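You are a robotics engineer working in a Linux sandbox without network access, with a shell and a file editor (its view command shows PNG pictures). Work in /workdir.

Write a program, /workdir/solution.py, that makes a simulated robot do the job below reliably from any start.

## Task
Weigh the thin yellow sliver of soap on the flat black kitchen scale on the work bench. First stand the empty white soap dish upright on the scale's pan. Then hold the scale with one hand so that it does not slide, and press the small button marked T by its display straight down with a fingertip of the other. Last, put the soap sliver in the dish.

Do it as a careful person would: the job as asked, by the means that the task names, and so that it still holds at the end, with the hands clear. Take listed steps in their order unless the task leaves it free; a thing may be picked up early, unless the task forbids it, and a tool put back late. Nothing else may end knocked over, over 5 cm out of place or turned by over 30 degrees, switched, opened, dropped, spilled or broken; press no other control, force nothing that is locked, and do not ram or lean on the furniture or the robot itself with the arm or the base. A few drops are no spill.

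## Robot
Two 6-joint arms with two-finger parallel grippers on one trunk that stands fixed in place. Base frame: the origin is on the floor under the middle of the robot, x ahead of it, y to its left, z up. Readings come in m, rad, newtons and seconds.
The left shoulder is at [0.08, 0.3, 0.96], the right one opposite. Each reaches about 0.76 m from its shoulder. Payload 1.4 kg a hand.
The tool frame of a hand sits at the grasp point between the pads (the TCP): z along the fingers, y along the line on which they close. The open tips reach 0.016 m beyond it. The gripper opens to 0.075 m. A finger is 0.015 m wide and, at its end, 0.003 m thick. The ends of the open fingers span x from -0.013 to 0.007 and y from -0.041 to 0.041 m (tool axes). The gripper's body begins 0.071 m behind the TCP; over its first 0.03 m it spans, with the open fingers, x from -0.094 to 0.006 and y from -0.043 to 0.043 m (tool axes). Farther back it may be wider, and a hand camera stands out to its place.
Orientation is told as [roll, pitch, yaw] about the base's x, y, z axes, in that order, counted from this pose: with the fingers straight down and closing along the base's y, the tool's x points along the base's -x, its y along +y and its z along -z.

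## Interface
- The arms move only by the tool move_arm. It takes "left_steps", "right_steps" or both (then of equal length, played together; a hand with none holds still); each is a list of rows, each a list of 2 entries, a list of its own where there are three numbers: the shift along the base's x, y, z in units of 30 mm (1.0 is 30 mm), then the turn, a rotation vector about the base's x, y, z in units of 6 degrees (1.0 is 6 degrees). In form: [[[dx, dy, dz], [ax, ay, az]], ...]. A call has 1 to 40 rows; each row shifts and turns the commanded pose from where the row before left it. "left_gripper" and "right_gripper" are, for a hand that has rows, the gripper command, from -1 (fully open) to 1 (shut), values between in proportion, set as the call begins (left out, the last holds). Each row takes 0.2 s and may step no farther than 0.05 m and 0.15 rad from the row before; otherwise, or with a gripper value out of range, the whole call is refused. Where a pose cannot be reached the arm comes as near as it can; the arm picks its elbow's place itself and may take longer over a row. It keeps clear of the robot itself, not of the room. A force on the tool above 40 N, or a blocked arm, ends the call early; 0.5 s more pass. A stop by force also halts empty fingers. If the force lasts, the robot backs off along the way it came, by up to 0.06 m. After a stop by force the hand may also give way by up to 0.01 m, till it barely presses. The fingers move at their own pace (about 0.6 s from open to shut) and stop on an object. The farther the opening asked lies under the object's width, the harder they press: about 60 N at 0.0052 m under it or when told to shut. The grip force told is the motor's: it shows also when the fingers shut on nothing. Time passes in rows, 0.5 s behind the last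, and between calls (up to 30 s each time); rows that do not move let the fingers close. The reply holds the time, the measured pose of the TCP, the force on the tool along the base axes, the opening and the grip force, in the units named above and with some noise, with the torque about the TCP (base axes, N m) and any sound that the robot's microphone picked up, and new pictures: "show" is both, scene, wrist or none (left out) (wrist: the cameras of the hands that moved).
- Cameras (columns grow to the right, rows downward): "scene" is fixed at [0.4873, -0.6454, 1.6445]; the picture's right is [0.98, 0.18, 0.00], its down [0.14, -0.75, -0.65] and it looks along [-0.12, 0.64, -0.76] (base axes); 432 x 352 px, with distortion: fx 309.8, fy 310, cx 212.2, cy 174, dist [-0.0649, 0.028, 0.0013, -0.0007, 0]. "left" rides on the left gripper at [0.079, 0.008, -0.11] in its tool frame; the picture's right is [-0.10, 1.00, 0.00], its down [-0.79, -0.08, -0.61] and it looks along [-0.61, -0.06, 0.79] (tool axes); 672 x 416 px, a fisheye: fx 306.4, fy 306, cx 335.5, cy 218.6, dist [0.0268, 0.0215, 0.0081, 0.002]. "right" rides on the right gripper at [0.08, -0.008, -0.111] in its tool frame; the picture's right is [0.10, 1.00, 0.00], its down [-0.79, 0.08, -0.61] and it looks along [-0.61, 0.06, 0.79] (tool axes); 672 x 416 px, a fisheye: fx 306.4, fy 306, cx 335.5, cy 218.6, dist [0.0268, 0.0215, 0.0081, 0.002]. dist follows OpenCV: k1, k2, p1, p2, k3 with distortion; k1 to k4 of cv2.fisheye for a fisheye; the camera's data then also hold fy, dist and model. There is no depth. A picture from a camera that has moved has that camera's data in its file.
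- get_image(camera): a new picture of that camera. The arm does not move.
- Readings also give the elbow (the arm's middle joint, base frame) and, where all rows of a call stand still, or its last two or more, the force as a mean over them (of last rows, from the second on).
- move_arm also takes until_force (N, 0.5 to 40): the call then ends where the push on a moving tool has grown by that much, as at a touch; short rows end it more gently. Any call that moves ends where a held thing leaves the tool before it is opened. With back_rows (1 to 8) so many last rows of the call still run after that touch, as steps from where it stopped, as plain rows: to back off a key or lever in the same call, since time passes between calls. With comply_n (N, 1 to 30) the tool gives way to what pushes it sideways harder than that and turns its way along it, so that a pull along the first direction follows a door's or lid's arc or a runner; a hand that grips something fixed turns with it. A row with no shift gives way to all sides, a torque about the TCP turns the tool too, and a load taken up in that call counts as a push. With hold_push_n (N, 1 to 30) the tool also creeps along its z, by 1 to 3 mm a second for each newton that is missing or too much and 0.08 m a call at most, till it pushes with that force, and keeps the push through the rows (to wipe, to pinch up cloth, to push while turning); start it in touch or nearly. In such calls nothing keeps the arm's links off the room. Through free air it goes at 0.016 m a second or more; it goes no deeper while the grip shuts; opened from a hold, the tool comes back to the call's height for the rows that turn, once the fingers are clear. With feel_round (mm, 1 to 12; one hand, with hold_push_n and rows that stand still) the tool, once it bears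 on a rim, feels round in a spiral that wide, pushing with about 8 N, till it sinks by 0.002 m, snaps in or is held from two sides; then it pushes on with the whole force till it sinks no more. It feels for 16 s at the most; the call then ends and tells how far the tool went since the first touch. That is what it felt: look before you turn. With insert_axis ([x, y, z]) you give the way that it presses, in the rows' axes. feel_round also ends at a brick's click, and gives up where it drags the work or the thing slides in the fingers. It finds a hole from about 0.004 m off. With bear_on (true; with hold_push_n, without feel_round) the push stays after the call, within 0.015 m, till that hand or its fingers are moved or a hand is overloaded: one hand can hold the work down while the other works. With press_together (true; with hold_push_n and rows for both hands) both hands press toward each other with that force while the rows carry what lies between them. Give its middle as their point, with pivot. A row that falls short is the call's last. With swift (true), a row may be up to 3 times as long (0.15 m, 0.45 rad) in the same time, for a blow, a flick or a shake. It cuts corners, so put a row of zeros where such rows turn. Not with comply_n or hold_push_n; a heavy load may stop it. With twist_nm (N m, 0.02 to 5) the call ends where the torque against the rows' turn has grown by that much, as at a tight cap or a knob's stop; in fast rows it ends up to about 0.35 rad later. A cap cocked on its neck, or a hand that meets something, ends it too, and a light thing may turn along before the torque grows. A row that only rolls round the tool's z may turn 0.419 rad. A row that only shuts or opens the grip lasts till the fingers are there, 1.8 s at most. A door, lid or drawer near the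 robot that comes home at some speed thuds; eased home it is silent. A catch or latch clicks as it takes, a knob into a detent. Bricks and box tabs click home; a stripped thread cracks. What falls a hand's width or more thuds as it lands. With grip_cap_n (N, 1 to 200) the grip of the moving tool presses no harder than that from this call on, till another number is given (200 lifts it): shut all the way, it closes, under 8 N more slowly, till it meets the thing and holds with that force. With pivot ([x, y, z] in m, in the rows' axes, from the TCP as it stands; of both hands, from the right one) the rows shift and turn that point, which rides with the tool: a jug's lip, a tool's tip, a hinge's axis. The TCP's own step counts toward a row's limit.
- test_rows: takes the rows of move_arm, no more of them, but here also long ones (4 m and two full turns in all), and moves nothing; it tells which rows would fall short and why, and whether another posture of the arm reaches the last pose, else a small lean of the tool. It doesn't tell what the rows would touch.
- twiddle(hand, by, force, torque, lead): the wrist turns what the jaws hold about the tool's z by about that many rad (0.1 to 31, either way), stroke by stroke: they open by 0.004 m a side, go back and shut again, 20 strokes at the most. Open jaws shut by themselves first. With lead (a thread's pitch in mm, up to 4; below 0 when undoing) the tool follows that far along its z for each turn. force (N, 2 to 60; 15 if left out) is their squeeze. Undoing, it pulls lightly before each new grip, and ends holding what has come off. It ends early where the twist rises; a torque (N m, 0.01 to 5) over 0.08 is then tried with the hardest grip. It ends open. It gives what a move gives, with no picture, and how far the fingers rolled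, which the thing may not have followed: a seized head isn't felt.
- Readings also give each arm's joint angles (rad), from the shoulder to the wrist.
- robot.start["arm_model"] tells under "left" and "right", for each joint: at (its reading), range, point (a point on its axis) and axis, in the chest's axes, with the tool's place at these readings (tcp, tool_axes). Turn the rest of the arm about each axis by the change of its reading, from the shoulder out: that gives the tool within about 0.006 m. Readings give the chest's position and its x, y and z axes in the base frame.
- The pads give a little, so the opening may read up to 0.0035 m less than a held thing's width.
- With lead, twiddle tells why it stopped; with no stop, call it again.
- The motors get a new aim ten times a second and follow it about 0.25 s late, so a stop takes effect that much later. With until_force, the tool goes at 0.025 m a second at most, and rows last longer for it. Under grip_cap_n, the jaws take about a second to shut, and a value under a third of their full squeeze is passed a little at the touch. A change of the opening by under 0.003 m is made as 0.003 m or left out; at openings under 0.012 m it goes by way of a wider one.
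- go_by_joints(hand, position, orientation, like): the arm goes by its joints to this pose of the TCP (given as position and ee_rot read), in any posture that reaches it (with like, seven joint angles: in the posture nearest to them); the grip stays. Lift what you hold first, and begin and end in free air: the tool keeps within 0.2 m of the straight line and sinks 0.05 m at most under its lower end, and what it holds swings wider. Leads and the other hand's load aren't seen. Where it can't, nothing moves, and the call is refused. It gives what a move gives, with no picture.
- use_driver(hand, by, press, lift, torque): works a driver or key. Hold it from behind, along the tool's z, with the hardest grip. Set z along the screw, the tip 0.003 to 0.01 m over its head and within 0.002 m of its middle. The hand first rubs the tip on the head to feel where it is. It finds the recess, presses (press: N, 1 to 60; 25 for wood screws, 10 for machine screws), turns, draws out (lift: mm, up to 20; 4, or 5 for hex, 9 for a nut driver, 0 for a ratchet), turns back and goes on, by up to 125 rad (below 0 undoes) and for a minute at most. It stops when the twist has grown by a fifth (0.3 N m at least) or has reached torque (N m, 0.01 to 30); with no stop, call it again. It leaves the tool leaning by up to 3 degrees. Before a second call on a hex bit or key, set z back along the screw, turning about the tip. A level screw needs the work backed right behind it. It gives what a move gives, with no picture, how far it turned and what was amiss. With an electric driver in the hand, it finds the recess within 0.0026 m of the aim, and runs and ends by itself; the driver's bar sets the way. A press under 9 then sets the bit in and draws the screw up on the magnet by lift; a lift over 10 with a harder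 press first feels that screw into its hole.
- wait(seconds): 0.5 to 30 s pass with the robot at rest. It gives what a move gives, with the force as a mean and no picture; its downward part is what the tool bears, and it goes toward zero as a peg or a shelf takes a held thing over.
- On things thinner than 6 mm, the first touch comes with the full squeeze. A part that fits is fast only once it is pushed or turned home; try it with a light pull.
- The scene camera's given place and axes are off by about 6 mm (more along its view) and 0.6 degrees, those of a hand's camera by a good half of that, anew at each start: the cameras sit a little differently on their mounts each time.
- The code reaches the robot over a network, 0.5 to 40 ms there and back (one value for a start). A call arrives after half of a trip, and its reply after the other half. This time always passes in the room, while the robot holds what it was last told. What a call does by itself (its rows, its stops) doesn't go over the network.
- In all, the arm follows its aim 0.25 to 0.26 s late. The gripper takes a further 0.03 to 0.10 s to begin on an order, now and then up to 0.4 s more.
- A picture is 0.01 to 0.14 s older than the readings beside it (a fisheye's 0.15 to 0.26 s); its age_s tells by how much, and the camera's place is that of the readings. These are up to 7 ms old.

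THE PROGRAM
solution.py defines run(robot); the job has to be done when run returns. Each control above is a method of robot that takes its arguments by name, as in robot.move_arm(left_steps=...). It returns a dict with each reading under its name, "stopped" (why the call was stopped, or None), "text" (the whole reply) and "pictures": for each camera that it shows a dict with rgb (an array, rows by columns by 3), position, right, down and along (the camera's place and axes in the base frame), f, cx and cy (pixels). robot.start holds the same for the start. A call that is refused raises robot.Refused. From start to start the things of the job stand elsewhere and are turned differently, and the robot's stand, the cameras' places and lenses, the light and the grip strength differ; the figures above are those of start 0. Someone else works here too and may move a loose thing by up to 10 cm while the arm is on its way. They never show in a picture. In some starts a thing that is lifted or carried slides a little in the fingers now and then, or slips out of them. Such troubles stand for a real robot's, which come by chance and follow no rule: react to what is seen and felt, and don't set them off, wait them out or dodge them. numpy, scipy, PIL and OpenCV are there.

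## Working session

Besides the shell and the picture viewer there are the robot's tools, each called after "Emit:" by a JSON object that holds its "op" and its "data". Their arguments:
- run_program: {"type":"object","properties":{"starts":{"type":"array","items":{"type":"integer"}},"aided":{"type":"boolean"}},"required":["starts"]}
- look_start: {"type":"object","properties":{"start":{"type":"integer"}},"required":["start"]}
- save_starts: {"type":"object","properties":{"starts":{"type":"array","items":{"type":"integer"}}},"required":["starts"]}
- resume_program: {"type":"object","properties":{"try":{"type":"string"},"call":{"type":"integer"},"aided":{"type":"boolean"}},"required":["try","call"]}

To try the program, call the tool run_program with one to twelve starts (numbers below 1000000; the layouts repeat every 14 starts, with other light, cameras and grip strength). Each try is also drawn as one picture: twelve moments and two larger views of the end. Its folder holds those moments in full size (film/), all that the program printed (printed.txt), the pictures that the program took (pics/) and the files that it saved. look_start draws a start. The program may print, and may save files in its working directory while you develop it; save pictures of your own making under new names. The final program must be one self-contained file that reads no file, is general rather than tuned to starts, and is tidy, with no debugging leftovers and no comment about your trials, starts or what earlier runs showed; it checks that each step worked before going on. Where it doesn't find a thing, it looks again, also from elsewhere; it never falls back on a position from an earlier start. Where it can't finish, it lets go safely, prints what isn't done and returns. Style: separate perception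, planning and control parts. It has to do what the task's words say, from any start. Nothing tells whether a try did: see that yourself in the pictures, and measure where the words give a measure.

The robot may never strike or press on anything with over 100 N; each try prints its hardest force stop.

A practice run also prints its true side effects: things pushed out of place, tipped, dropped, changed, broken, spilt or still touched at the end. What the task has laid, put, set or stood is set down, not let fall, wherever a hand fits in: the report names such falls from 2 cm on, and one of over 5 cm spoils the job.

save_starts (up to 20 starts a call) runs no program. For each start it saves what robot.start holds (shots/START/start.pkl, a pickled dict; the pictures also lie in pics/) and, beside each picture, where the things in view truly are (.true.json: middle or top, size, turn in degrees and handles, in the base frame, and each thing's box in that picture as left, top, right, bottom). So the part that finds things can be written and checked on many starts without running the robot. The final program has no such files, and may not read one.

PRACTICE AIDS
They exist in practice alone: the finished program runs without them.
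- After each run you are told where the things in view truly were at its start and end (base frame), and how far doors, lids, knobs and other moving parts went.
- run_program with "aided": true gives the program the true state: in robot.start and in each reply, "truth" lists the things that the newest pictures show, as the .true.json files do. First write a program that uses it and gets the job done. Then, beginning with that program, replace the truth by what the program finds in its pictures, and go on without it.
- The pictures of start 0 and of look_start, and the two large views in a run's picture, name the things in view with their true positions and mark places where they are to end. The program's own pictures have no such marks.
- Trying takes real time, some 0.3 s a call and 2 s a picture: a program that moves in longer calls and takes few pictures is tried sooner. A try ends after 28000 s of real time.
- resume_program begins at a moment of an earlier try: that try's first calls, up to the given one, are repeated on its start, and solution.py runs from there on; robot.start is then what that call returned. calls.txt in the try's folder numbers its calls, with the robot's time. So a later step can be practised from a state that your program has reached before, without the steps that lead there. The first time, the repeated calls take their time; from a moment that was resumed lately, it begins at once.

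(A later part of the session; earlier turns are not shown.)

```bash
cd /workdir; cat dev/parts/p2_perception.py
```

```text
# ======================================================================================
# Perception: pictures, outlines, and one joint estimate of things, cameras and arms
# ======================================================================================

WARM, WHITE, YELLOW, LIGHT, DARK = range(5)
EDGE_STEP = np.array([0.10, 0.10, 0.08, 0.07, 0.15])  # least step across an edge, by colour map


class Picture:
    """One picture with its lens, and colour maps that are scaled by the bench's wood."""

    def __init__(self, camera, data, readings):
        self.camera, self.readings = camera, readings
        self.focal = np.array([data["f"], data.get("fy", data["f"])])
        self.centre = np.array([data["cx"], data["cy"]])
        self.dist = np.r_[data.get("dist", []), np.zeros(5)]
        self.fisheye = data.get("model") == "fisheye"
        axes = np.array([data["right"], data["down"], data["along"]]).T
        self.told_pose = pose(data["position"], Rotation.from_matrix(axes).as_matrix())
        self.rgb = np.asarray(data["rgb"])
        smooth = cv2.GaussianBlur(self.rgb.astype(np.float32), (0, 0), 0.7) + 2
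        red, green, blue = np.moveaxis(smooth / self._wood_colour(smooth), -1, 0)
        light = (red + green + blue) / 3
        self.maps = np.array([0.6 * blue - red, blue - 0.5 * red, green - blue, light, -light])
        self.redness, self.yellowness = np.log(red / green), np.log(green / blue)
        self.hidden = self._lens_border()

    @staticmethod
    def _wood_colour(smooth):
        colours = smooth[::3, ::3].reshape(-1, 3)
        red, yellow = np.log(colours[:, 0] / colours[:, 1]), np.log(colours[:, 1] / colours[:, 2])
        wood = (red > 0.12) & (red < 0.45) & (yellow > 0.2) & (yellow < 0.65) & (colours[:, 0] > 70)
        if wood.sum() < 100:
            return np.percentile(colours[:, 1], 70) * np.float32([1.24, 1.0, 0.7])
        return np.median(colours[wood], 0)

    def _lens_border(self):
        rows, columns = np.indices(self.rgb.shape[:2])
        radius = np.hypot(columns - self.centre[0], rows - self.centre[1])
        return self.fisheye & (radius > 0.54 * self.rgb.shape[1])

    def project(self, points):
        """Pixels of points that are given in the camera's frame."""
        k, flat, depth = self.dist, points[..., :2], points[..., 2:]
        if self.fisheye:
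            radius = np.linalg.norm(flat, axis=-1, keepdims=True) + 1e-12
            angle = np.minimum(np.arctan2(radius, depth), 1.6)
            square = angle ** 2
            bent = flat / radius * angle * (1 + square * (k[0] + square * (k[1] + square * (k[2] + square * k[3]))))
        else:
            flat = np.clip(flat / np.maximum(depth, 1e-3), -2, 2)
            square = (flat ** 2).sum(-1, keepdims=True)
            bent = flat * (1 + square * (k[0] + square * (k[1] + square * k[4])))
            bent += 2 * flat.prod(-1, keepdims=True) * k[[2, 3]] + (square + 2 * flat ** 2) * k[[3, 2]]
        return bent * self.focal + self.centre

    def region(self, hulls, margin=0):
        """The pixels covered by convex bodies whose corners are given in the camera's frame."""
        mask = np.zeros(self.rgb.shape[:2], np.uint8)
        for corners in hulls:
            ahead = corners[corners[:, 2] > 0.01]
            if len(ahead) < 3:
                continue
            rim = ahead[cv2.convexHull((ahead[:, :2] / ahead[:, 2:]).astype(np.float32), returnPoints=False)[:, 0]]
            share = np.linspace(0, 1, 6, endpoint=False)[:, None]
            line = (rim[:, None] * (1 - share) + np.roll(rim, -1, 0)[:, None] * share).reshape(-1, 3)
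            cv2.fillPoly(mask, [np.round(self.project(line)).astype(np.int32)], 1)
        return cv2.dilate(mask, np.ones((2 * margin + 1,) * 2, np.uint8)) > 0

    def shows(self, pixels, hidden=None):
        """Whether pixels lie inside the picture and are not covered."""
        hidden = self.hidden if hidden is None else hidden
        height, width = hidden.shape
        columns, rows = np.moveaxis(np.round(pixels).astype(int), -1, 0)
        inside = (columns > 1) & (columns < width - 2) & (rows > 1) & (rows < height - 2)
        return inside & ~hidden[rows.clip(0, height - 1), columns.clip(0, width - 1)]

    def likeness(self, thing):
        """Per pixel, from -1 to 1: how well its colour suits the thing."""
        def ramp(values, low, high):
            return np.clip((values - low) / (high - low), 0, 1)

        grey = ramp(-self.redness - self.yellowness, 0.22, 0.38) * ramp(self.redness + self.yellowness, -0.95, -0.75)
        light = self.maps[LIGHT]
        if thing is Scale:
            fit = grey * (1 - 0.25 * ramp(light, 0.6, 0.9))
        elif thing is Dish:
            fit = grey * ramp(light, 0.42, 0.62)
        else:
            fit = ramp(self.yellowness, 0.08, 0.32) * ramp(-self.redness, -0.22, -0.12) * ramp(light, 0.25, 0.4)
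        return (2 * fit - 1).astype(np.float32)


@dataclass
class Outline:
    """Points along a shape's edges; the named colour map is higher on their inner side."""
    points: np.ndarray
    along: np.ndarray
    outward: np.ndarray
    maps: np.ndarray

    @classmethod
    def of(cls, points, outward, colour, along=None):
        along = np.cross(UP, outward) if along is None else along
        return cls(points, along, outward, np.full(len(points), colour))

    def __add__(self, other):
        return Outline(*(np.concatenate(pair) for pair in zip(vars(self).values(), vars(other).values())))

    def __getitem__(self, chosen):
        return Outline(*(values[chosen] for values in vars(self).values()))


def silhouette(thing, eye, colour, count):
    """The outline of a thing's convex hull as seen from a point in its frame."""
    corners = thing.rings.reshape(-1, 3)
    middle = corners.mean(0)
    axes = np.linalg.svd([middle - eye])[2]
    rays = (corners - eye) @ axes.T
    flat = rays[:, 1:] / np.maximum(np.abs(rays[:, :1]), 0.01)
    loop = cv2.convexHull(flat.astype(np.float32), returnPoints=False)[:, 0]
    loop = np.r_[loop, loop[0]]
    run = np.r_[0, np.cumsum(np.linalg.norm(np.diff(flat[loop], axis=0), axis=1))]
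    edge, share = np.divmod(np.interp((np.arange(count) + 0.5) / count * run[-1], run, np.arange(len(run))), 1)
    first, second = corners[loop[edge.astype(int)]], corners[loop[edge.astype(int) + 1]]
    points, along = first + share[:, None] * (second - first), unit(second - first)
    outward = unit(np.cross(along, points - eye))
    return Outline.of(points, outward * np.sign(((points - middle) * outward).sum(1))[:, None], colour, along)


def scale_outline(eye):
    points, outward = rounded_ring(*Scale.display_half, 0.0005, 44)
    return silhouette(Scale, eye, WARM, 140) + Outline.of(points + Scale.display, outward, LIGHT)


def dish_outline(eye):
    """Seen from above, the rim alone: there the wall below it mirrors the bench."""
    outer = silhouette(Dish, eye, WHITE, 100)
    steepness = unit(eye - UP * Dish.height)[2]
    near = ((unit(eye - Dish.lip) * Dish.normals).sum(1) > 0.15) & (steepness > 0.12)
    return outer[(outer.points[:, 2] > 0.036) | (steepness < 0.4)] + Outline.of(Dish.lip, -Dish.normals, LIGHT)[near]


def soap_outline(eye):
    return silhouette(Soap, eye, YELLOW, 56)


def open_fingers_outline(_eye):
    """The edges that the tips of the fully open fingers show to their own camera."""
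    edge = np.array([(5, 9, -11.3), (5, 7.2, -4.8), (5, 6, 2.2), (5, 5, 7.9), (5, 4, 13.3), (5, 2.8, 17.2),
                     (5, 1.4, 17.2), (3.7, 0, 15.6), (-4.2, 0, 15.7), (-7.4, 0, 13.1), (-17.8, 0, 2)]) / 1000
    edge[:, 1] += FULL_OPENING / 2
    spans = np.repeat([0, 1, 2, 3, 5, 7, 8, 9], [3, 3, 3, 3, 5, 4, 2, 5])
    share = np.concatenate([(np.arange(n) + 0.5) / n for n in (3, 3, 3, 3, 5, 4, 2, 5)])[:, None]
    along = unit(edge[spans + 1] - edge[spans])
    points = edge[spans] * (1 - share) + edge[spans + 1] * share
    outward = np.where(spans[:, None] < 5, (0, 1, 0), np.where(spans[:, None] > 5, (0, -1, 0), (1, 0, 1)))
    mirror = (1, -1, 1)
    return Outline.of(points, outward, DARK, along) + Outline.of(points * mirror, outward * mirror, DARK, along * mirror)


OUTLINES = {Scale: scale_outline, Dish: dish_outline, Soap: soap_outline}


class Track:
    """One shape in one picture: `placing` turns the unknowns into its pose in the camera's frame."""

    def __init__(self, picture, outline, placing, unknowns, hidden=None):
        self.picture, self.make_outline, self.placing, self.unknowns = picture, outline, placing, unknowns
        self.hidden = picture.hidden if hidden is None else hidden
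        self.visible = self.support = 0.0

    def measure(self, values, reach):
        """Find the picture's edges within `reach` pixels: their offsets, and how these follow the unknowns."""
        frame = self.placing(values)
        outline = self.make_outline(inverse(frame)[:3, 3])

        def pixels(at, offset=0.0):
            return self.picture.project(place(at, outline.points + 0.0005 * offset))

        here = pixels(frame)
        normals = unit(pixels(frame, outline.along) - here)[:, ::-1] * (1, -1)
        normals *= np.sign(((pixels(frame, outline.outward) - here) * normals).sum(1))[:, None]
        marks = np.arange(-reach - 1.5, reach + 1.6, 0.25)
        line = here[:, None] + marks[:, None] * normals[:, None]
        layer = np.broadcast_to(outline.maps[:, None], line.shape[:2])
        profile = map_coordinates(self.picture.maps, [layer, line[..., 1], line[..., 0]], order=1, mode="nearest")
        clear = self.picture.shows(line, self.hidden)
        steps = (profile[:, :-12] - profile[:, 12:] + profile[:, 4:-8] - profile[:, 8:-4]) / 1.3
        steps *= clear[:, :-12] & clear[:, 12:]
        marks = marks[6:-6]
        best = (steps * (1 - 0.3 * (marks / reach) ** 2)).argmax(1)
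        seen = self.picture.shows(here, self.hidden)
        found = seen & (steps[np.arange(len(best)), best] > EDGE_STEP[outline.maps]) & (np.abs(marks[best]) < reach - 0.3)
        offsets = marks[best][found]
        self.visible = seen.mean()
        self.support = (np.abs(offsets) < 1.6).sum() / max(seen.sum(), 1)
        slopes = np.zeros((found.sum(), len(values)))
        for i in self.unknowns:
            nudged = values.copy()
            nudged[i] += 1e-5
            slopes[:, i] = ((pixels(self.placing(nudged)) - here) * normals).sum(1)[found] / 1e-5
        return offsets, slopes

    def scorer(self, values, likeness):
        """A function that rates many small changes of the unknowns by the colours on both sides of the outline."""
        frame = self.placing(values)
        rates = np.zeros((len(values), 6))
        for i in self.unknowns:
            nudged = values.copy()
            nudged[i] += 1e-5
            change = inverse(frame) @ self.placing(nudged)
            rates[i] = np.r_[change[:3, 3], turn_vector(change[:3, :3])] / 1e-5
        outline = self.make_outline(inverse(frame)[:3, 3])
        outline = outline[outline.maps != LIGHT][::2]
        depth = min(0.03 * np.linalg.norm(frame[:3, 3]), 0.008)
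        probes = np.concatenate([outline.points + k * depth * outline.outward for k in (-1, -0.35, 0.35, 1)])
        signs = np.repeat([1, 1, -1, -1], len(outline.points))

        def score(changes):
            moves = changes @ rates
            pixels = self.picture.project(place(frame @ pose(moves[:, :3], turn(moves[:, 3:])), probes))
            colours = cv2.remap(likeness, pixels.astype(np.float32), None, cv2.INTER_LINEAR)
            return (colours * self.picture.shows(pixels, self.hidden) * signs).mean(1)

        return score


def align_regions(track, thing, prior, covariance):
    """A rough fit by colour alone, which also finds a thing that is far from where it is expected."""
    score = track.scorer(prior, track.picture.likeness(thing))
    root, dice = np.linalg.cholesky(covariance), np.random.default_rng(0)
    draws = dice.standard_normal((1200, len(prior)))
    for _ in range(7):
        scores = score(draws @ root.T) - 0.001 * (draws ** 2).sum(1)
        best = draws[np.argsort(-scores)[:60]]
        mixes = dice.standard_normal((440, len(best))) / np.sqrt(len(best))
        draws = np.vstack([best, best.mean(0) + 1.1 * mixes @ (best - best.mean(0))])
    return prior + root @ best[:15].mean(0)


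def fit_edges(track, start, prior, covariance, reach):
    """The unknowns, and their covariance, at which a track's outline lies on the picture's edges."""
    values, knowledge = start.copy(), np.linalg.inv(covariance)
    for width in np.r_[np.geomspace(reach, 3.5, 6), 3.5, 3.5]:
        offsets, slopes = track.measure(values, width)
        step = np.zeros(len(values))
        for spread in np.array([2, 1, 1]) * max(width / 5, 0.8):
            weights = 1 / (1 + ((offsets - slopes @ step) / spread) ** 2) / max(1.5, width / 2) ** 2
            total = knowledge + slopes.T @ (slopes * weights[:, None])
            step = np.linalg.solve(total, slopes.T @ (weights * offsets) + knowledge @ (prior - values))
        values += step
    return values, np.linalg.inv(total)


def fit_best(track, starts, prior, covariance, reach):
    """The edge fit with the most support, of those from several starting values."""
    fits = []
    for start in starts:
        fit = fit_edges(track, start, prior, covariance, reach)
        fits.append((track.support, track.visible, fit))
        if track.support > 0.85:
            break
    track.support, track.visible, fit = max(fits, key=lambda entry: entry[0] * min(entry[1], 0.5))
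    return fit


def search_from_above(picture, camera, thing, level, low, high, hidden, count=1):
    """The best matches (score, x, y, yaw) of a thing that stands at height `level` between two corners."""
    step = 0.004 if thing is Scale else 0.002
    pad = int((np.hypot(*thing.half) + 0.03) / step)
    height = level + (0.042 if thing is Dish else 0.7 * thing.height)
    xs, ys = (np.arange(a - pad * step, b + (pad + 1) * step, step) for a, b in zip(low, high))
    grid = np.stack(np.broadcast_arrays(xs[None], ys[:, None], height), -1)
    pixels = picture.project(place(inverse(camera), grid)).astype(np.float32)
    evidence = cv2.remap(picture.likeness(thing), pixels, None, cv2.INTER_LINEAR) * picture.shows(pixels, hidden)
    ray = np.r_[np.add(low, high) / 2, height] - camera[:3, 3]
    body = (thing.rings[2:] if thing is Dish else thing.rings).reshape(-1, 3)
    yaws = np.arange(0, np.pi, np.radians(5 if thing is Scale else 10))
    band = cv2.getStructuringElement(cv2.MORPH_ELLIPSE, (9, 9))
    scores = []
    for yaw in yaws:
        points = place(upright(0, 0, level - height, yaw), body)
        shadow = (points - ray * points[:, 2:] / min(ray[2], -0.03))[:, :2] / step + pad
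        inside = np.zeros((2 * pad + 1,) * 2, np.uint8)
        cv2.fillConvexPoly(inside, cv2.convexHull(np.round(shadow).astype(np.int32)), 1)
        around = cv2.dilate(inside, band) - inside
        template = (inside / inside.sum() - around / around.sum()) / 2
        scores.append(cv2.matchTemplate(evidence.astype(np.float32), template.astype(np.float32), cv2.TM_CCORR))
    scores, matches = np.array(scores), []
    xs, ys = xs[pad:-pad], ys[pad:-pad]
    for _ in range(count):
        k, row, column = np.unravel_index(scores.argmax(), scores.shape)
        matches.append((scores[k, row, column], xs[column], ys[row], yaws[k]))
        scores[:, np.hypot(xs[None] - xs[column], ys[:, None] - ys[row]) < thing.half[0] * 1.5] = -1
    return matches


@dataclass
class Sighting:
    """A thing's fitted outline, with the estimate that follows from it."""
    thing: type
    rest: np.ndarray
    track: Track
    values: np.ndarray
    covariance: np.ndarray

    @property
    def convincing(self):
        return self.track.visible > 0.45 and self.track.support > (0.62 if self.track.picture.camera == "scene" else 0.68)

    @property
    def quality(self):
        return self.track.visible * (self.track.support - 0.4)


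class World:
    """One Gaussian estimate of the joints' offsets, the cameras' mounts, the bench and the things."""

    ARM = {"left": np.arange(0, 6), "right": np.arange(6, 12)}
    MOUNT = {"left": np.arange(12, 18), "right": np.arange(18, 24), "scene": np.arange(24, 30)}
    BENCH = 30
    THING = {Scale: np.arange(31, 34), Dish: np.arange(34, 37), Soap: np.arange(37, 40)}
    SIZE = 40
    ZONE = (0.24, -0.58), (0.74, 0.58)

    def __init__(self, chains, pictures):
        self.chains = chains
        self.mounts = {hand: inverse(pictures[hand].readings[hand].tool) @ pictures[hand].told_pose for hand in HANDS}
        self.values = np.zeros(self.SIZE)
        self.values[self.BENCH] = NOMINAL_BENCH_HEIGHT
        arm, mount = [0.025, 0.035, 0.04, 0.045, 0.04, 0.045], [0.004, 0.004, 0.006] + [0.006] * 3
        scene = [0.006, 0.006, 0.010] + [0.010] * 3
        self.covariance = np.diag(np.square(arm * 2 + mount * 2 + scene + [0.006] + [1.0] * 9))
        self.rest = {}  # by thing whose place is known: how it is raised and leans over that place on the bench
        self.held = {}  # by hand: the thing in it and its pose in the tool frame

    # ---- where things are

    @property
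    def bench(self):
        return self.values[self.BENCH]

    def knows(self, thing):
        return thing in self.rest

    def level(self, thing):
        return self.rest[thing][2, 3]

    def pose_of(self, thing):
        x, y, yaw = self.values[self.THING[thing]]
        return upright(x, y, self.bench, yaw) @ self.rest[thing]

    def relative(self, thing, base):
        return inverse(self.pose_of(base)) @ self.pose_of(thing)

    def assume(self, thing, frame, spread):
        """Take a thing to have come to rest at or under this pose, whatever was known of it."""
        index = self.THING[thing]
        self.values[index] = frame[0, 3], frame[1, 3], yaw_of(frame)
        self.covariance[index, :] = self.covariance[:, index] = 0
        self.covariance[index, index] = np.square([spread, spread, spread / thing.half[1]])
        self.rest[thing] = pose(UP * self.footing(thing, self.values[index])[0])

    def forget(self, thing):
        self.rest.pop(thing, None)

    def footing(self, thing, spot):
        """How high above the bench a thing stands at an (x, y, yaw), and whether the scale's edge makes it lean."""
        if thing is Scale or not self.knows(Scale):
            return 0.0, False
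        foot = place(inverse(self.pose_of(Scale)) @ upright(*spot[:2], 0, spot[2]), thing.rings[0])
        share = (np.abs(foot[:, :2]) < Scale.half).all(1).mean()
        if share < 0.03 or share > 0.7:
            return Scale.height * (share > 0.5), False
        return 0.7 * Scale.height, True

    def tool(self, hand, reading, values=None):
        """Where a hand truly is at this reading."""
        offsets = (self.values if values is None else values)[self.ARM[hand]]
        true, told = self.chains[hand].tool(np.array([reading.joints + offsets, reading.joints]))
        return true @ inverse(told) @ reading.tool

    def mount(self, hand, values=None):
        return self.mounts[hand] @ twist((self.values if values is None else values)[self.MOUNT[hand]])

    def camera(self, picture, values=None):
        values, name = self.values if values is None else values, picture.camera
        if name == "scene":
            return picture.told_pose @ twist(values[self.MOUNT[name]])
        return self.tool(name, picture.readings[name], values) @ self.mount(name, values)

    def cover(self, picture, thing):
        """The pixels in which the robot, its load or the dish may stand in front of a thing."""
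        to_camera, mask = inverse(self.camera(picture)), picture.hidden.copy()
        cube = box_corners(*[(-1, 1)] * 3)
        for hand, reading in picture.readings.items():
            frame = to_camera @ self.tool(hand, reading)
            parts = finger_corners(reading.opening, 1) + finger_corners(reading.opening, -1) + [box_corners(*PALM)]
            if hand in self.held and self.held[hand][0] is not thing:
                load, in_tool = self.held[hand]
                parts.append(place(in_tool, load.rings.reshape(-1, 3)))
            hulls = [place(frame, part) for part in parts]
            if hand == picture.camera:
                hulls.append(place(frame, box_corners(PALM[0], (-0.07, 0.07), (-0.07, -0.11))))
            else:
                joints = place(to_camera, self.chains[hand].links(reading.joints)[1])
                line = [joints[1], joints[2], joints[3], joints[4], place(frame, (-0.044, 0, -0.10))]
                hulls += [np.vstack([a + 0.032 * cube, b + 0.032 * cube]) for a, b in zip(line, line[1:])]
                hulls.append(np.vstack([place(frame, box_corners(*HAND_CAMERA)), line[-1] + 0.005 * cube]))
            mask |= picture.region(hulls, 4 if hand == picture.camera else 1)
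        if thing is not Dish and self.knows(Dish):
            mask |= picture.region([place(to_camera @ self.pose_of(Dish), Dish.rings.reshape(-1, 3))], 3)
        return mask

    # ---- learning from pictures

    def calibrate_mount(self, picture):
        """Fix a hand camera's place by its own open fingers; tells whether they were seen well."""
        hand = picture.camera
        track = Track(picture, open_fingers_outline, lambda values: inverse(self.mount(hand, values)), self.MOUNT[hand])
        values, covariance = fit_edges(track, self.values, self.values, self.covariance, 22)
        if track.support < 0.8:
            return False
        self.values, self.covariance = values, covariance
        return True

    def guesses(self, picture, thing, anywhere):
        """Likely (x, y, yaw) of a thing: where it was, then the best matches around there or on the whole bench."""
        known = self.values[self.THING[thing]] * self.knows(thing)
        if self.knows(thing):
            yield known
        low, high = self.ZONE if anywhere else (known[:2] - 0.14, known[:2] + 0.14)
        camera, level = self.camera(picture), self.level(thing) if self.knows(thing) else 0.0
        for score, x, y, yaw in search_from_above(picture, camera, thing, self.bench + level, low, high,
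                                                  self.cover(picture, thing), 3):
            if score > 0.3:
                guess = np.array([x, y, known[2] + wrap(yaw - known[2], np.pi)])
                rise = self.footing(thing, guess)[0] - level
                guess[:2] += (camera[:2, 3] - guess[:2]) * rise / (camera[2, 3] - self.bench - level - thing.height)
                yield guess

    def fit(self, picture, thing, guess):
        """Fit a thing's outline afresh, starting from a guess; nothing is stored yet."""
        level, leaning = self.footing(thing, guess)
        fresh, lean, shake = np.split(np.arange(12) + self.SIZE, [3, 6])
        spread = np.zeros(self.SIZE + 12)
        spread[self.ARM.get(picture.camera, [])] = 0.0015
        spread[fresh] = 0.012, 0.012, 0.012 / thing.half[0]
        spread[lean] = (0.005, 0.2, 0.2) if leaning else 1e-6
        spread[shake] = 1e-4 if picture.camera == "scene" else [0.0012] * 3 + [0.003] * 3
        covariance = np.diag(spread ** 2)
        covariance[:self.SIZE, :self.SIZE] += self.covariance

        def rest(values):
            rise, *angles = values[lean] * leaning
            return pose(UP * (level + rise), turn([*angles, 0]))

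        def placing(values):
            x, y, yaw = values[fresh]
            camera = self.camera(picture, values) @ twist(values[shake])
            return inverse(camera) @ upright(x, y, values[self.BENCH], yaw) @ rest(values)

        unknowns = np.r_[self.MOUNT[picture.camera], self.ARM.get(picture.camera, []), self.BENCH, fresh, lean, shake]
        track = Track(picture, OUTLINES[thing], placing, unknowns.astype(int), self.cover(picture, thing))
        prior = np.r_[self.values, guess, np.zeros(9)]
        starts = align_regions(track, thing, prior, covariance), prior
        covariance[fresh, fresh] *= 25
        values, covariance = fit_best(track, starts, prior, covariance, 5 if picture.camera == "scene" else 10)
        return Sighting(thing, rest(values), track, values, covariance)

    def sight(self, picture, thing, anywhere=False):
        """The best convincing sighting of a thing, near its known place or anywhere on the bench, or None."""
        best = None
        for guess in self.guesses(picture, thing, anywhere):
            sighting = self.fit(picture, thing, guess)
            found = sighting.values[self.SIZE:self.SIZE + 3]
            if self.footing(thing, found) != self.footing(thing, guess):
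                sighting = self.fit(picture, thing, found)
            if sighting.convincing and (best is None or sighting.quality > best.quality):
                best = sighting
            if best and best.track.support > 0.85 and best.track.visible > 0.55:
                break
        return best

    def accept(self, sighting):
        """Store a sighting; tells how far the thing is from where it was, or 0 where it has stayed."""
        thing, values, covariance = sighting.thing, sighting.values, sighting.covariance
        old, fresh, moved = self.THING[thing], np.arange(3) + self.SIZE, np.inf
        if self.knows(thing):
            link = np.zeros((3, len(values)))
            link[:, old], link[:, fresh] = np.eye(3), -np.eye(3)
            gap = link @ values
            gap[2] = wrap(gap[2], thing.period)
            spread = link @ covariance @ link.T + np.diag(np.square([0.0015, 0.0015, thing.yaw_doubt]))
            moved = np.hypot(*gap[:2]) + thing.half[1] * abs(gap[2])
            if gap @ np.linalg.solve(spread, gap) < 16:
                gain = covariance @ link.T @ np.linalg.inv(spread)
                values, covariance, moved = values - gain @ gap, covariance - gain @ link @ covariance, 0.0
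        keep = np.arange(self.SIZE)
        keep[old] = fresh
        self.values, self.covariance = values[keep], covariance[np.ix_(keep, keep)]
        self.rest[thing] = sighting.rest
        return moved

    def refit_held(self, picture):
        """Measure how the thing lies in the hand that took the picture; tells whether it was seen well."""
        hand = picture.camera
        thing, guess = self.held[hand]
        to_camera = inverse(self.mount(hand))
        track = Track(picture, OUTLINES[thing], lambda values: to_camera @ twist(values) @ guess, range(6),
                      self.cover(picture, thing))
        prior, covariance = np.zeros(6), np.diag(np.square(thing.play))
        values, _ = fit_best(track, (prior, align_regions(track, thing, prior, covariance)), prior, covariance, 10)
        if track.support > 0.55:
            self.held[hand] = thing, twist(values) @ guess
        return track.support > 0.55

    # ---- what pictures tell of the weighing

    def display_is_zero(self, picture):
        """Whether the display shows a lone nought before its unit; None where it cannot be read."""
        up, across = np.meshgrid(np.linspace(0.9, -0.9, 44), np.linspace(0.94, -0.94, 116), indexing="ij")
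        points = Scale.display + np.stack([up * Scale.display_half[0], across * Scale.display_half[1], 0 * up], -1)
        pixels = picture.project(place(inverse(self.camera(picture)) @ self.pose_of(Scale), points))
        if picture.shows(pixels, self.cover(picture, Scale)).mean() < 0.97:
            return None
        light = cv2.remap(picture.maps[LIGHT], pixels.astype(np.float32), None, cv2.INTER_CUBIC)
        dark, pale = np.percentile(light, (3, 70))
        if dark > 0.7 * pale:
            return None
        boxes = cv2.connectedComponentsWithStats((light < (dark + pale) / 2).astype(np.uint8))[2][1:]
        signs = [(left, left + width) for left, _, width, height, _ in boxes
                 if height > 14 and left > 0 and left + width < light.shape[1]]
        if len(signs) < 2:
            return None
        return bool(np.ptp(signs) < 0.52 * light.shape[1])

    def soap_in_dish(self, picture):
        """Whether the soap's yellow shows through the dish's mouth."""
        mouth = picture.region([place(inverse(self.camera(picture)) @ self.pose_of(Dish), Dish.lip * (0.9, 0.9, 1))])
        mouth &= ~self.cover(picture, Dish)
        return mouth.any() and (picture.likeness(Soap)[mouth] > 0).mean() > 0.04
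```

```bash
cd /workdir; cat dev/parts/p3_planning.py dev/parts/p4_control.py
```

```text
# ======================================================================================
# Planning: where the hands look from, grip, press and let go, and the ways between
# ======================================================================================

def aim(heading, tilt, roll=0.0):
    """Tool rotations whose fingers lean by `tilt` toward `heading`, rolled about that heading."""
    heading, tilt, roll = np.broadcast_arrays(heading, tilt, roll)
    spin = np.multiply.outer
    return turn(spin(heading, UP)) @ turn(spin(roll, (1.0, 0, 0))) @ turn(spin(tilt, (0, -1.0, 0))) @ FINGERS_DOWN


def heading_of(poses):
    return np.arctan2(-poses[..., 0, 1], poses[..., 1, 1])


def tool_at(point, rotation, on_tool):
    """Tool poses that bring a point of the tool to a point in the room."""
    return pose(point - rotation @ np.asarray(on_tool, float), rotation)


def choices(*axes):
    return [values.ravel() for values in np.meshgrid(*axes, indexing="ij")]


def degrees(*bounds):
    return np.radians(np.arange(*bounds))


def join(*paths):
    """One path of several, each of which starts where the one before it ends."""
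    return np.concatenate([paths[0][:1]] + [path[1:] for path in paths if np.abs(path[-1] - path[0]).max() > 1e-4])


def edge_points(corners, count):
    """Points on all lines between the corners of a convex body."""
    first, second = np.triu_indices(len(corners), 1)
    share = np.linspace(0, 1, count)[:, None, None]
    points = (corners[first] * (1 - share) + corners[second] * share).reshape(-1, 3)
    return points[np.unique(np.round(points / 0.003), axis=0, return_index=True)[1]]


def finger_points(opening):
    parts = finger_corners(opening, 1) + finger_corners(opening, -1)
    return np.vstack(parts + [edge_points(part, 6) for part in parts])


BODY_POINTS = np.vstack([edge_points(box_corners(*box), 5) for box in (PALM, HAND_CAMERA, WRIST)])
FINGERTIP = np.array([0.005, 0.0, 0.016])
OPENING = {Dish: 0.034, Soap: 0.068}  # of the fingers as they come down around a thing


def gap_between_hands(poses, other):
    """About how far the hand at each of some poses is from the other hand."""
    points = place(inverse(other) @ poses, BODY_POINTS)[..., None, :]
    low, high = np.moveaxis([PALM, HAND_CAMERA, WRIST], -1, 0)
    return np.linalg.norm(np.maximum(np.maximum(low - points, points - high), 0), axis=-1).min((-1, -2))


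def gap_to(thing, points):
    """About how far points in a thing's frame are from it; negative inside."""
    flat, z = points[..., :2], points[..., 2]
    if thing is not Dish:
        return np.maximum((np.abs(flat) - thing.half).max(-1), z - thing.height)
    levels, widths = Dish.rings[:-1, 0, 2], Dish.rings[:-1].max(1)
    half = np.stack([np.interp(z, levels, widths[:, k]) for k in (0, 1)], -1)
    radius = np.linalg.norm(flat / half, axis=-1) + 1e-9
    outside = (radius - 1) * radius / (np.linalg.norm(flat / half ** 2, axis=-1) + 1e-9)
    hollow = np.minimum(-outside - Dish.wall, z - Dish.floor)
    return np.maximum(np.maximum(outside, z - Dish.height), hollow)


class NoWay(Exception):
    """No reachable and clear way to do something was found."""


class Planner:
    """Chooses among many sampled hand poses by reach, clearance and cost."""

    LEAST_SLACK = 0.07
    HOVER = 0.045  # above a grip or a press, for a last look
    CRUISE = 0.11  # above the bench, for an empty hand on its way
    LOOKOUT = 0.155  # above the bench, for a hand that looks
    PINCH_ROLL = 0.09  # with this roll of the hand the pinched dish hangs about level

    def __init__(self, world):
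        self.world = world

    # ---- reach and clearance

    def postures(self, hand, poses):
        """The joint readings at which a hand truly has these poses, and their slack."""
        chain = self.world.chains[hand]
        joints, slack = chain.solve(poses)
        told = joints - self.world.values[World.ARM[hand]]
        return told, np.minimum(slack, chain.slack(told))

    def strain(self, hand, *stages):
        """The cost of reaching all of several poses; infinite where one is out of reach."""
        slack = np.min([self.postures(hand, poses)[1] for poses in stages], 0)
        return np.where(slack > self.LEAST_SLACK, 40 * np.maximum(0.27 - slack, 0) ** 2, np.inf)

    def clearance(self, points, things):
        """How near each set of points comes to some things, as far as these are known."""
        gaps = [gap_to(thing, place(inverse(self.world.pose_of(thing)), points)).min(-1)
                for thing in things if self.world.knows(thing)]
        return np.min(gaps + [np.full(points.shape[:-2], 1.0)], 0)

    def body_clearance(self, poses):
        points = place(poses, BODY_POINTS)
        return np.minimum(self.clearance(points, (Scale, Dish, Soap)), points[..., 2].min(-1) - self.world.bench)

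    def crowding(self, poses, opening, things):
        """The cost of the fingers being near some things, or the rest of the hand near anything."""
        gap = np.minimum(self.clearance(place(poses, finger_points(opening)), things), self.body_clearance(poses) - 0.006)
        return np.where(gap > 0.002, (np.maximum(0.014 - gap, 0) / 0.007) ** 2, np.inf)

    @staticmethod
    def cheapest(cost, checks, what, batch=150):
        """The index of the least total cost; `checks` adds dearer terms, and is asked only where it matters."""
        order, best, least = np.argsort(cost), None, np.inf
        for first in range(0, len(order), batch):
            index = order[first:first + batch]
            if cost[index[0]] >= least:
                break
            total = cost[index] + checks(index)
            if total.min() < least:
                best, least = index[total.argmin()], total.min()
        if best is None:
            raise NoWay("no way was found to " + what)
        return best

    # ---- ways

    @staticmethod
    def line(start, end, step):
        """Poses along a straight line, about `step` apart, from start to end."""
        shift, rotation = difference(start, end)
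        count = int(np.ceil(max(np.linalg.norm(shift) / step, np.linalg.norm(rotation) / min(5 * step, 0.12), 1e-6)))
        share = np.linspace(0, 1, count + 1)[:, None]
        return pose(start[:3, 3] + share * shift, turn(share * rotation) @ start[:3, :3])

    def swing(self, hand, start, end):
        """Poses along an even motion of the joints, which stays within reach."""
        chain = self.world.chains[hand]
        first, last = chain.solve(np.array([start, end]))[0]
        fine = chain.tool(np.linspace(first, last, 21))
        shift, rotation = (20 * np.linalg.norm(part, axis=1).max() for part in difference(fine[:-1], fine[1:]))
        return chain.tool(np.linspace(first, last, int(np.ceil(max(shift / 0.035, rotation / 0.125, 1e-6))) + 1))

    def lifted(self, hand, start, height):
        """The pose above a given one, drawn in toward the shoulder as little as the reach allows."""
        bearing = self.world.chains[hand].bearing(start[:3, 3])
        inward = np.array([-np.cos(bearing), -np.sin(bearing), 0.0])
        poses = shifted(start, UP * height + np.arange(0, 0.10, 0.005)[:, None] * inward)
        return poses[(self.postures(hand, poses)[1] > self.LEAST_SLACK).argmax()]

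    def transit(self, hand, start, goal):
        """Poses that lead up out of the things' level, across, and down to a goal."""
        first, last = (self.lifted(hand, end, max(self.world.bench + self.CRUISE - end[2, 3], 0)) for end in (start, goal))
        return join(self.line(start, first, 0.02), self.swing(hand, first, last), self.line(last, goal, 0.02))

    def carriage(self, hand, start, goal, thing):
        """Poses that carry a held thing to a goal, no higher than the things on its way call for."""
        path = self.line(start, goal, 0.012)
        in_tool = self.world.held[hand][1]
        load = np.vstack([place(in_tool, thing.rings[:2, ::4].reshape(-1, 3)), BODY_POINTS])
        rises = np.arange(-0.05, 0.06, 0.004)
        points = place(shifted(path[:, None], rises[:, None] * UP), load)
        clear = np.ones(points.shape[:2], bool) & (points[..., 2].min(-1) > self.world.bench + 0.02)
        for other in (Scale, Dish, Soap):
            if self.world.knows(other):
                local = place(inverse(self.world.pose_of(other)), points)
                inside = (np.abs(local[..., :2]) < np.add(other.half, 0.02)).all(-1) & (local[..., 2] < other.height + 0.011)
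                clear &= ~inside.any(-1)
        heights = path[:, 2, 3] + rises[clear.argmax(1)]
        heights[[0, -1]] = path[[0, -1], 2, 3]
        steps = np.abs(np.subtract.outer(*2 * [np.arange(len(path))]))
        path[1:-1, 2, 3] = (heights - 0.008 * steps).max(1)[1:-1]
        return np.array([start] + [self.lifted(hand, each, 0.0) for each in path[1:]])

    def parked(self, hand):
        """A pose beside the robot, out of the other hand's and the scene camera's way."""
        shoulder = self.world.chains[hand].shoulder
        side = np.sign(shoulder[1])
        return pose((shoulder[0] + 0.19, shoulder[1] + 0.12 * side, self.world.bench + 0.17), aim(0.35 * side, 0.26))

    # ---- poses for the steps of the job

    def view(self, hand, point, distance, veer=0.0):
        """A high pose from which the hand's camera sees a point steeply and clear of the fingers."""
        turned, tilt, below, farther = choices(degrees(-30, 31, 10), degrees(-5, 51, 5), degrees(12, 25, 4),
                                               np.arange(0, 0.22, 0.02))
        rotation = aim(self.world.chains[hand].bearing(point) + veer + turned, tilt)
        sight = np.c_[0 * below, -np.sin(below), np.cos(below)] * (distance + farther)[:, None]
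        on_tool = place(self.world.mount(hand), sight)
        poses = pose(point - (rotation @ on_tool[..., None])[..., 0], rotation)
        cost = 1.5 * (tilt - below) + 2 * turned ** 2 + 8 * farther
        cost[poses[:, 2, 3] < self.world.bench + self.LOOKOUT] = np.inf
        return poses[self.cheapest(cost, lambda i: self.strain(hand, poses[i]), "look from there")]

    def search_points(self):
        """Points spread over the bench, each with the hand that is to look there."""
        for hand in HANDS:
            x, y, _ = self.world.chains[hand].shoulder
            for ahead, aside in ((0.42, 0.9), (0.42, 0.2), (0.40, 1.5), (0.55, 0.9), (0.28, 0.6)):
                yield hand, np.array([x + ahead, y * aside, self.world.bench])

    def nearer_hand(self, point):
        return min(HANDS, key=lambda hand: np.linalg.norm(point - self.world.chains[hand].shoulder))

    def crosswise(self, hand, spot, yaw):
        """The cost of the dish at a spot not lying lengthwise to the hand that is to bring the soap."""
        return (wrap(yaw - self.world.chains[other_hand(hand)].bearing(spot), np.pi) / 0.35) ** 2

    def dish_grip(self, hand):
        """A pinch on the dish's wall with which it can also be stood on the pan."""
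        chain, dish = self.world.chains[hand], self.world.pose_of(Dish)
        spot = place(self.world.pose_of(Scale), Scale.pan)
        around, side, tilt, turned = choices(degrees(0, 360, 10), (-1, 1), degrees(15, 56, 5), degrees(-36, 37, 9))
        outward = np.c_[np.cos(around), np.sin(around), 0 * around]
        on_wall = ellipse_points(*np.subtract(Dish.half, Dish.wall), outward) + UP * (Dish.height - 0.012)
        heading = around + side * np.pi / 2
        grips = tool_at(on_wall, aim(heading, tilt, side * self.PINCH_ROLL), (-0.001, 0, 0.003))
        yaw = chain.bearing(spot) + turned - heading
        picks, stands = dish @ grips, upright(*spot, yaw)
        lever = (on_wall[:, :2] * np.c_[np.cos(heading), np.sin(heading)]).sum(1)
        cost = (self.crosswise(hand, spot, yaw) + 1.5 * tilt ** 2 + 3 * turned ** 2 + 0.3 * (lever / 0.012) ** 2
                + 0.8 * wrap(heading + yaw_of(dish) - chain.bearing(dish[:3, 3])) ** 2)

        def checks(i):
            places = stands[i] @ grips[i]
            ends = [picks[i], places] + [shifted(poses, UP * self.HOVER) for poses in (picks[i], places)]
            return self.strain(hand, *ends) + self.crowding(picks[i], OPENING[Dish], (Scale, Soap))

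        return picks[self.cheapest(cost, checks, "take the dish and stand it on the pan")]

    def standing(self, hand):
        """The tool's pose at which the held dish stands level on the pan."""
        spot = place(self.world.pose_of(Scale), Scale.pan)
        bearing = self.world.chains[hand].bearing(spot)
        yaw, nearer = choices(degrees(0, 360, 4), np.arange(0, 0.016, 0.005))
        poses = upright(spot[0] - nearer * np.cos(bearing), spot[1] - nearer * np.sin(bearing), spot[2], yaw)
        poses = poses @ inverse(self.world.held[hand][1])
        cost = self.crosswise(hand, spot, yaw) + 3 * wrap(heading_of(poses) - bearing) ** 2 + (nearer / 0.006) ** 2

        def checks(i):
            return self.strain(hand, poses[i], shifted(poses[i], UP * 0.03)) + self.crowding(poses[i], OPENING[Dish], (Scale,))

        return poses[self.cheapest(cost, checks, "stand the dish on the pan")]

    def fingertip(self, hand, point, beside=None):
        """The steepest clear pose of the shut fingers with their tip on a point, beside the other hand's pose."""
        turned, tilt = choices(degrees(-45, 46, 5), degrees(0, 51, 3))
        heading = self.world.chains[hand].bearing(point) + turned
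        poses = tool_at(point, aim(heading, tilt), FINGERTIP)

        def checks(i):
            cost = self.strain(hand, poses[i], shifted(poses[i], UP * 0.03)) + self.crowding(poses[i], 0.0, (Dish, Soap))
            if beside is None:
                return cost
            gap = np.min([gap_between_hands(poses[i], shifted(beside, UP * rise)) for rise in (0, 0.05, 0.1)], 0)
            return cost + np.where(gap > 0.008, (np.maximum(0.025 - gap, 0) / 0.01) ** 2, np.inf)

        straight_on = wrap(heading - yaw_of(self.world.pose_of(Scale))) ** 2
        return poses[self.cheapest(5 * tilt ** 2 + turned ** 2 + straight_on, checks, "put a fingertip on the scale")]

    def soap_grip(self, hand):
        """A grip across the soap's width that leans about as much as the reach to the dish calls for."""
        chain, soap, dish = self.world.chains[hand], self.world.pose_of(Soap), self.world.pose_of(Dish)
        tilts = degrees(5, 56, 2.5)
        above = tool_at(dish[:3, 3] + UP * 0.07, aim(chain.bearing(dish[:3, 3]), tilts), FINGERTIP)
        needed = tilts[(self.strain(hand, above) + tilts).argmin()]
        flip, tilt, roll, along, askew = choices((0, np.pi), degrees(-10, 51, 5), degrees(-9, 10, 1.5),
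                                                 np.arange(-0.012, 0.013, 0.004), degrees(-8, 9, 4))
        tips = np.c_[along * np.cos(flip), 0 * along, 0.002 + Soap.half[1] * np.abs(roll)]
        poses = soap @ tool_at(tips, aim(flip + askew, tilt, roll), (0.005, 0, 0.016))
        cost = (((tilt - needed) / 0.3) ** 2 + (roll / 0.05) ** 2 + ((along + 0.002) / 0.008) ** 2 + (askew / 0.06) ** 2
                + 0.2 * wrap(yaw_of(soap) + flip - chain.bearing(soap[:3, 3])) ** 2)
        beside = (Dish,) if self.world.level(Soap) > 0 else (Dish, Scale)

        def checks(i):
            above = shifted(poses[i], UP * 0.02)
            return self.strain(hand, poses[i], above) + self.crowding(poses[i], OPENING[Soap], beside)

        return poses[self.cheapest(cost, checks, "take the soap")]

    def laying(self, hand, opening):
        """The tool's pose that holds the soap as low in the dish as the opened fingers fit."""
        dish = self.world.pose_of(Dish)
        flip, turned, pitch, along, drop = choices((0, np.pi), degrees(-30, 31, 6), degrees(-24, 25, 4),
                                                   np.arange(-0.012, 0.013, 0.004), np.arange(0.001, 0.020, 0.002))
        height = Dish.floor + drop + (Soap.half[0] - 0.005) * np.abs(np.sin(pitch))
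        rotation = turn(np.multiply.outer(flip + turned, UP)) @ turn(np.multiply.outer(pitch, (0, 1.0, 0)))
        soaps = dish @ pose(np.c_[along, 0 * along, height], rotation)
        poses = soaps @ inverse(self.world.held[hand][1])
        cost = (height - Dish.floor) / 0.004 + (turned / 0.3) ** 2 + (along / 0.01) ** 2
        cost[np.abs(wrap(heading_of(poses) - self.world.chains[hand].bearing(dish[:3, 3]))) > 1.7] = np.inf
        tips = finger_points(opening)

        def checks(i):
            gap = self.clearance(place(poses[i], tips), (Dish,))
            fits = (gap > 0) & (self.clearance(place(soaps[i], Soap.rings[1]), (Dish,)) > 0.0005)
            return (np.where(fits, (np.maximum(0.005 - gap, 0) / 0.0025) ** 2, np.inf)
                    + self.crowding(poses[i], opening, ()) + self.strain(hand, poses[i], shifted(poses[i], UP * 0.05)))

        return poses[self.cheapest(cost, checks, "lay the soap in the dish")]

    def over_dish(self, hand, opening):
        """The tool's pose from which the held soap goes straight down into the dish."""
        goal = self.laying(hand, opening)
        lowest = place(goal @ self.world.held[hand][1], Soap.rings[0])[:, 2].min()
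        return self.lifted(hand, goal, self.world.pose_of(Dish)[2, 3] + Dish.height + 0.012 - lowest)


# ======================================================================================
# Control: true hand poses to rows, closed loops on the readings, touch and grip
# ======================================================================================

ROW_SHIFT, ROW_TURN, ROWS_PER_CALL = 0.03, np.radians(6), 40
STILL = [[0.0, 0.0, 0.0], [0.0, 0.0, 0.0]]
FRICTION_LAG = np.radians([0.13, 0.55, 0.4, 0.3, 0.25, 0.25])  # by which each joint trails its command


def fingers(hand, opening):
    """The option of a move that sets a hand's opening."""
    return {hand + "_gripper": float(np.clip(1 - 2 * opening / FULL_OPENING, -1, 1))}


class Stopped(Exception):
    """A move ended before its last row."""


class Arms:
    """Moves the hands through true poses; every move starts from where the readings put the hand."""

    def __init__(self, robot, world, planner):
        self.robot, self.world, self.planner = robot, world, planner
        self.command, self.drag = {}, {}
        self._take(robot.start)
        for hand in HANDS:
            self._lose_command(hand)

    def _take(self, reply):
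        self.reply = reply
        self.readings = {hand: Reading.of(reply, hand, self.world.chains[hand]) for hand in HANDS}

    def _lose_command(self, hand):
        self.command[hand], self.drag[hand] = self.readings[hand].joints, np.zeros(6)

    def pose(self, hand):
        return self.world.tool(hand, self.readings[hand])

    def picture(self, camera):
        return Picture(camera, self.robot.get_image(camera=camera)["pictures"][camera], self.readings)

    def heard(self, sound):
        return sound in str(self.reply.get("heard", ""))

    # ---- rows

    def _rows(self, hand, commands):
        poses = self.world.chains[hand].tool(np.array([self.command[hand], *commands]))
        rows = []
        for shift, rotation in zip(*difference(poses[:-1], poses[1:])):
            parts = int(max(np.linalg.norm(shift) / 0.048, np.linalg.norm(rotation) / 0.145)) + 1
            rows += parts * [[(shift / parts / ROW_SHIFT).tolist(), (rotation / parts / ROW_TURN).tolist()]]
        return rows

    def _play(self, commands, rest=0, **options):
        """Take one or both hands through lists of joint commands."""
        rows = {hand: self._rows(hand, own) for hand, own in commands.items()}
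        count = max(map(len, rows.values())) + rest
        for first in range(0, count, ROWS_PER_CALL):
            steps = {hand + "_steps": (own + [STILL] * (count - len(own)))[first:first + ROWS_PER_CALL]
                     for hand, own in rows.items()}
            self._take(self.robot.move_arm(**steps, **options))
            reason = self.reply["stopped"] or next((key for key in self.reply if "out of reach" in key), None)
            if reason:
                for hand in commands:
                    self._lose_command(hand)
                raise Stopped(reason)
        self.command.update({hand: own[-1] for hand, own in commands.items() if len(own)})

    def _commands(self, hand, path):
        """Joint commands for a path that starts at the hand's pose, with the joints' friction made up for."""
        commands = [self.command[hand]]
        for step in np.diff(self.planner.postures(hand, path)[0], axis=0):
            drag = np.clip(self.drag[hand] + 4 * step, -FRICTION_LAG, FRICTION_LAG)
            commands.append(commands[-1] + step + drag - self.drag[hand])
            self.drag[hand] = drag
        return commands[1:]

    # ---- moves through free air

    def follow(self, paths, **options):
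        self._play({hand: self._commands(hand, path) for hand, path in paths.items()}, **options)

    def straight(self, hand, goal, step=0.015, **options):
        self.follow({hand: self.planner.line(self.pose(hand), goal, step)}, **options)

    def transit(self, goals, **options):
        self.follow({hand: self.planner.transit(hand, self.pose(hand), goal) for hand, goal in goals.items()}, **options)

    def lift(self, hand, height, step=0.012, **options):
        self.straight(hand, self.planner.lifted(hand, self.pose(hand), height), step, **options)

    def settle(self, hand, goal, within=0.0015, tries=4):
        """Work off what load and friction leave between a hand and its goal; tells what is left."""
        for attempt in range(tries + 1):
            shift, rotation = difference(self.pose(hand), goal)
            miss = max(np.linalg.norm(shift), 0.08 * np.linalg.norm(rotation))
            if miss < within or attempt == tries or np.linalg.norm(self.lead(hand)) > 0.025:
                return miss
            self.straight(hand, goal, 0.005)

    # ---- touch and grip

    def lead(self, hand):
        """How far the command lies beyond the hand."""
        return self.world.chains[hand].tool(self.command[hand])[:3, 3] - self.readings[hand].tool[:3, 3]

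    def sink(self, hand, depth, **options):
        """Lower the command straight down; tells how far the hand followed."""
        before = self.pose(hand)
        self.straight(hand, shifted(before, -UP * depth), 0.004, **options)
        return before[2, 3] - self.pose(hand)[2, 3]

    def touch_down(self, hand, farthest):
        """Lower a hand in small steps till it stops following; tells whether it did so within a depth."""
        start, shortfall = self.pose(hand)[2, 3], 0.0
        while start - self.pose(hand)[2, 3] < farthest:
            shortfall = max(0.0, shortfall + 0.0022 - self.sink(hand, 0.003))
            if shortfall > 0.0045:
                return True
        return False

    def relax(self, hand):
        """Draw the command back to where the hand is, so that it no longer presses."""
        self.drag[hand] = np.zeros(6)
        self._play({hand: np.linspace(self.command[hand], self.readings[hand].joints, 3)[1:]})

    def bear_down(self, hand, force, until=None):
        """Press on in small steps till the push has grown to a force, or a sound is heard; tells which it was."""
        while self.lead(hand)[2] > -0.07:
            self.sink(hand, 0.004, rest=2)
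            if until and self.heard(until):
                return until
            if self.readings[hand].force[2] > force:
                return "force"
        return None

    def grip(self, hand, opening, force=200):
        """Open or shut the fingers; tells where they came to rest."""
        self._play({hand: []}, rest=3, grip_cap_n=force, **fingers(hand, opening))
        return self.readings[hand].opening
```

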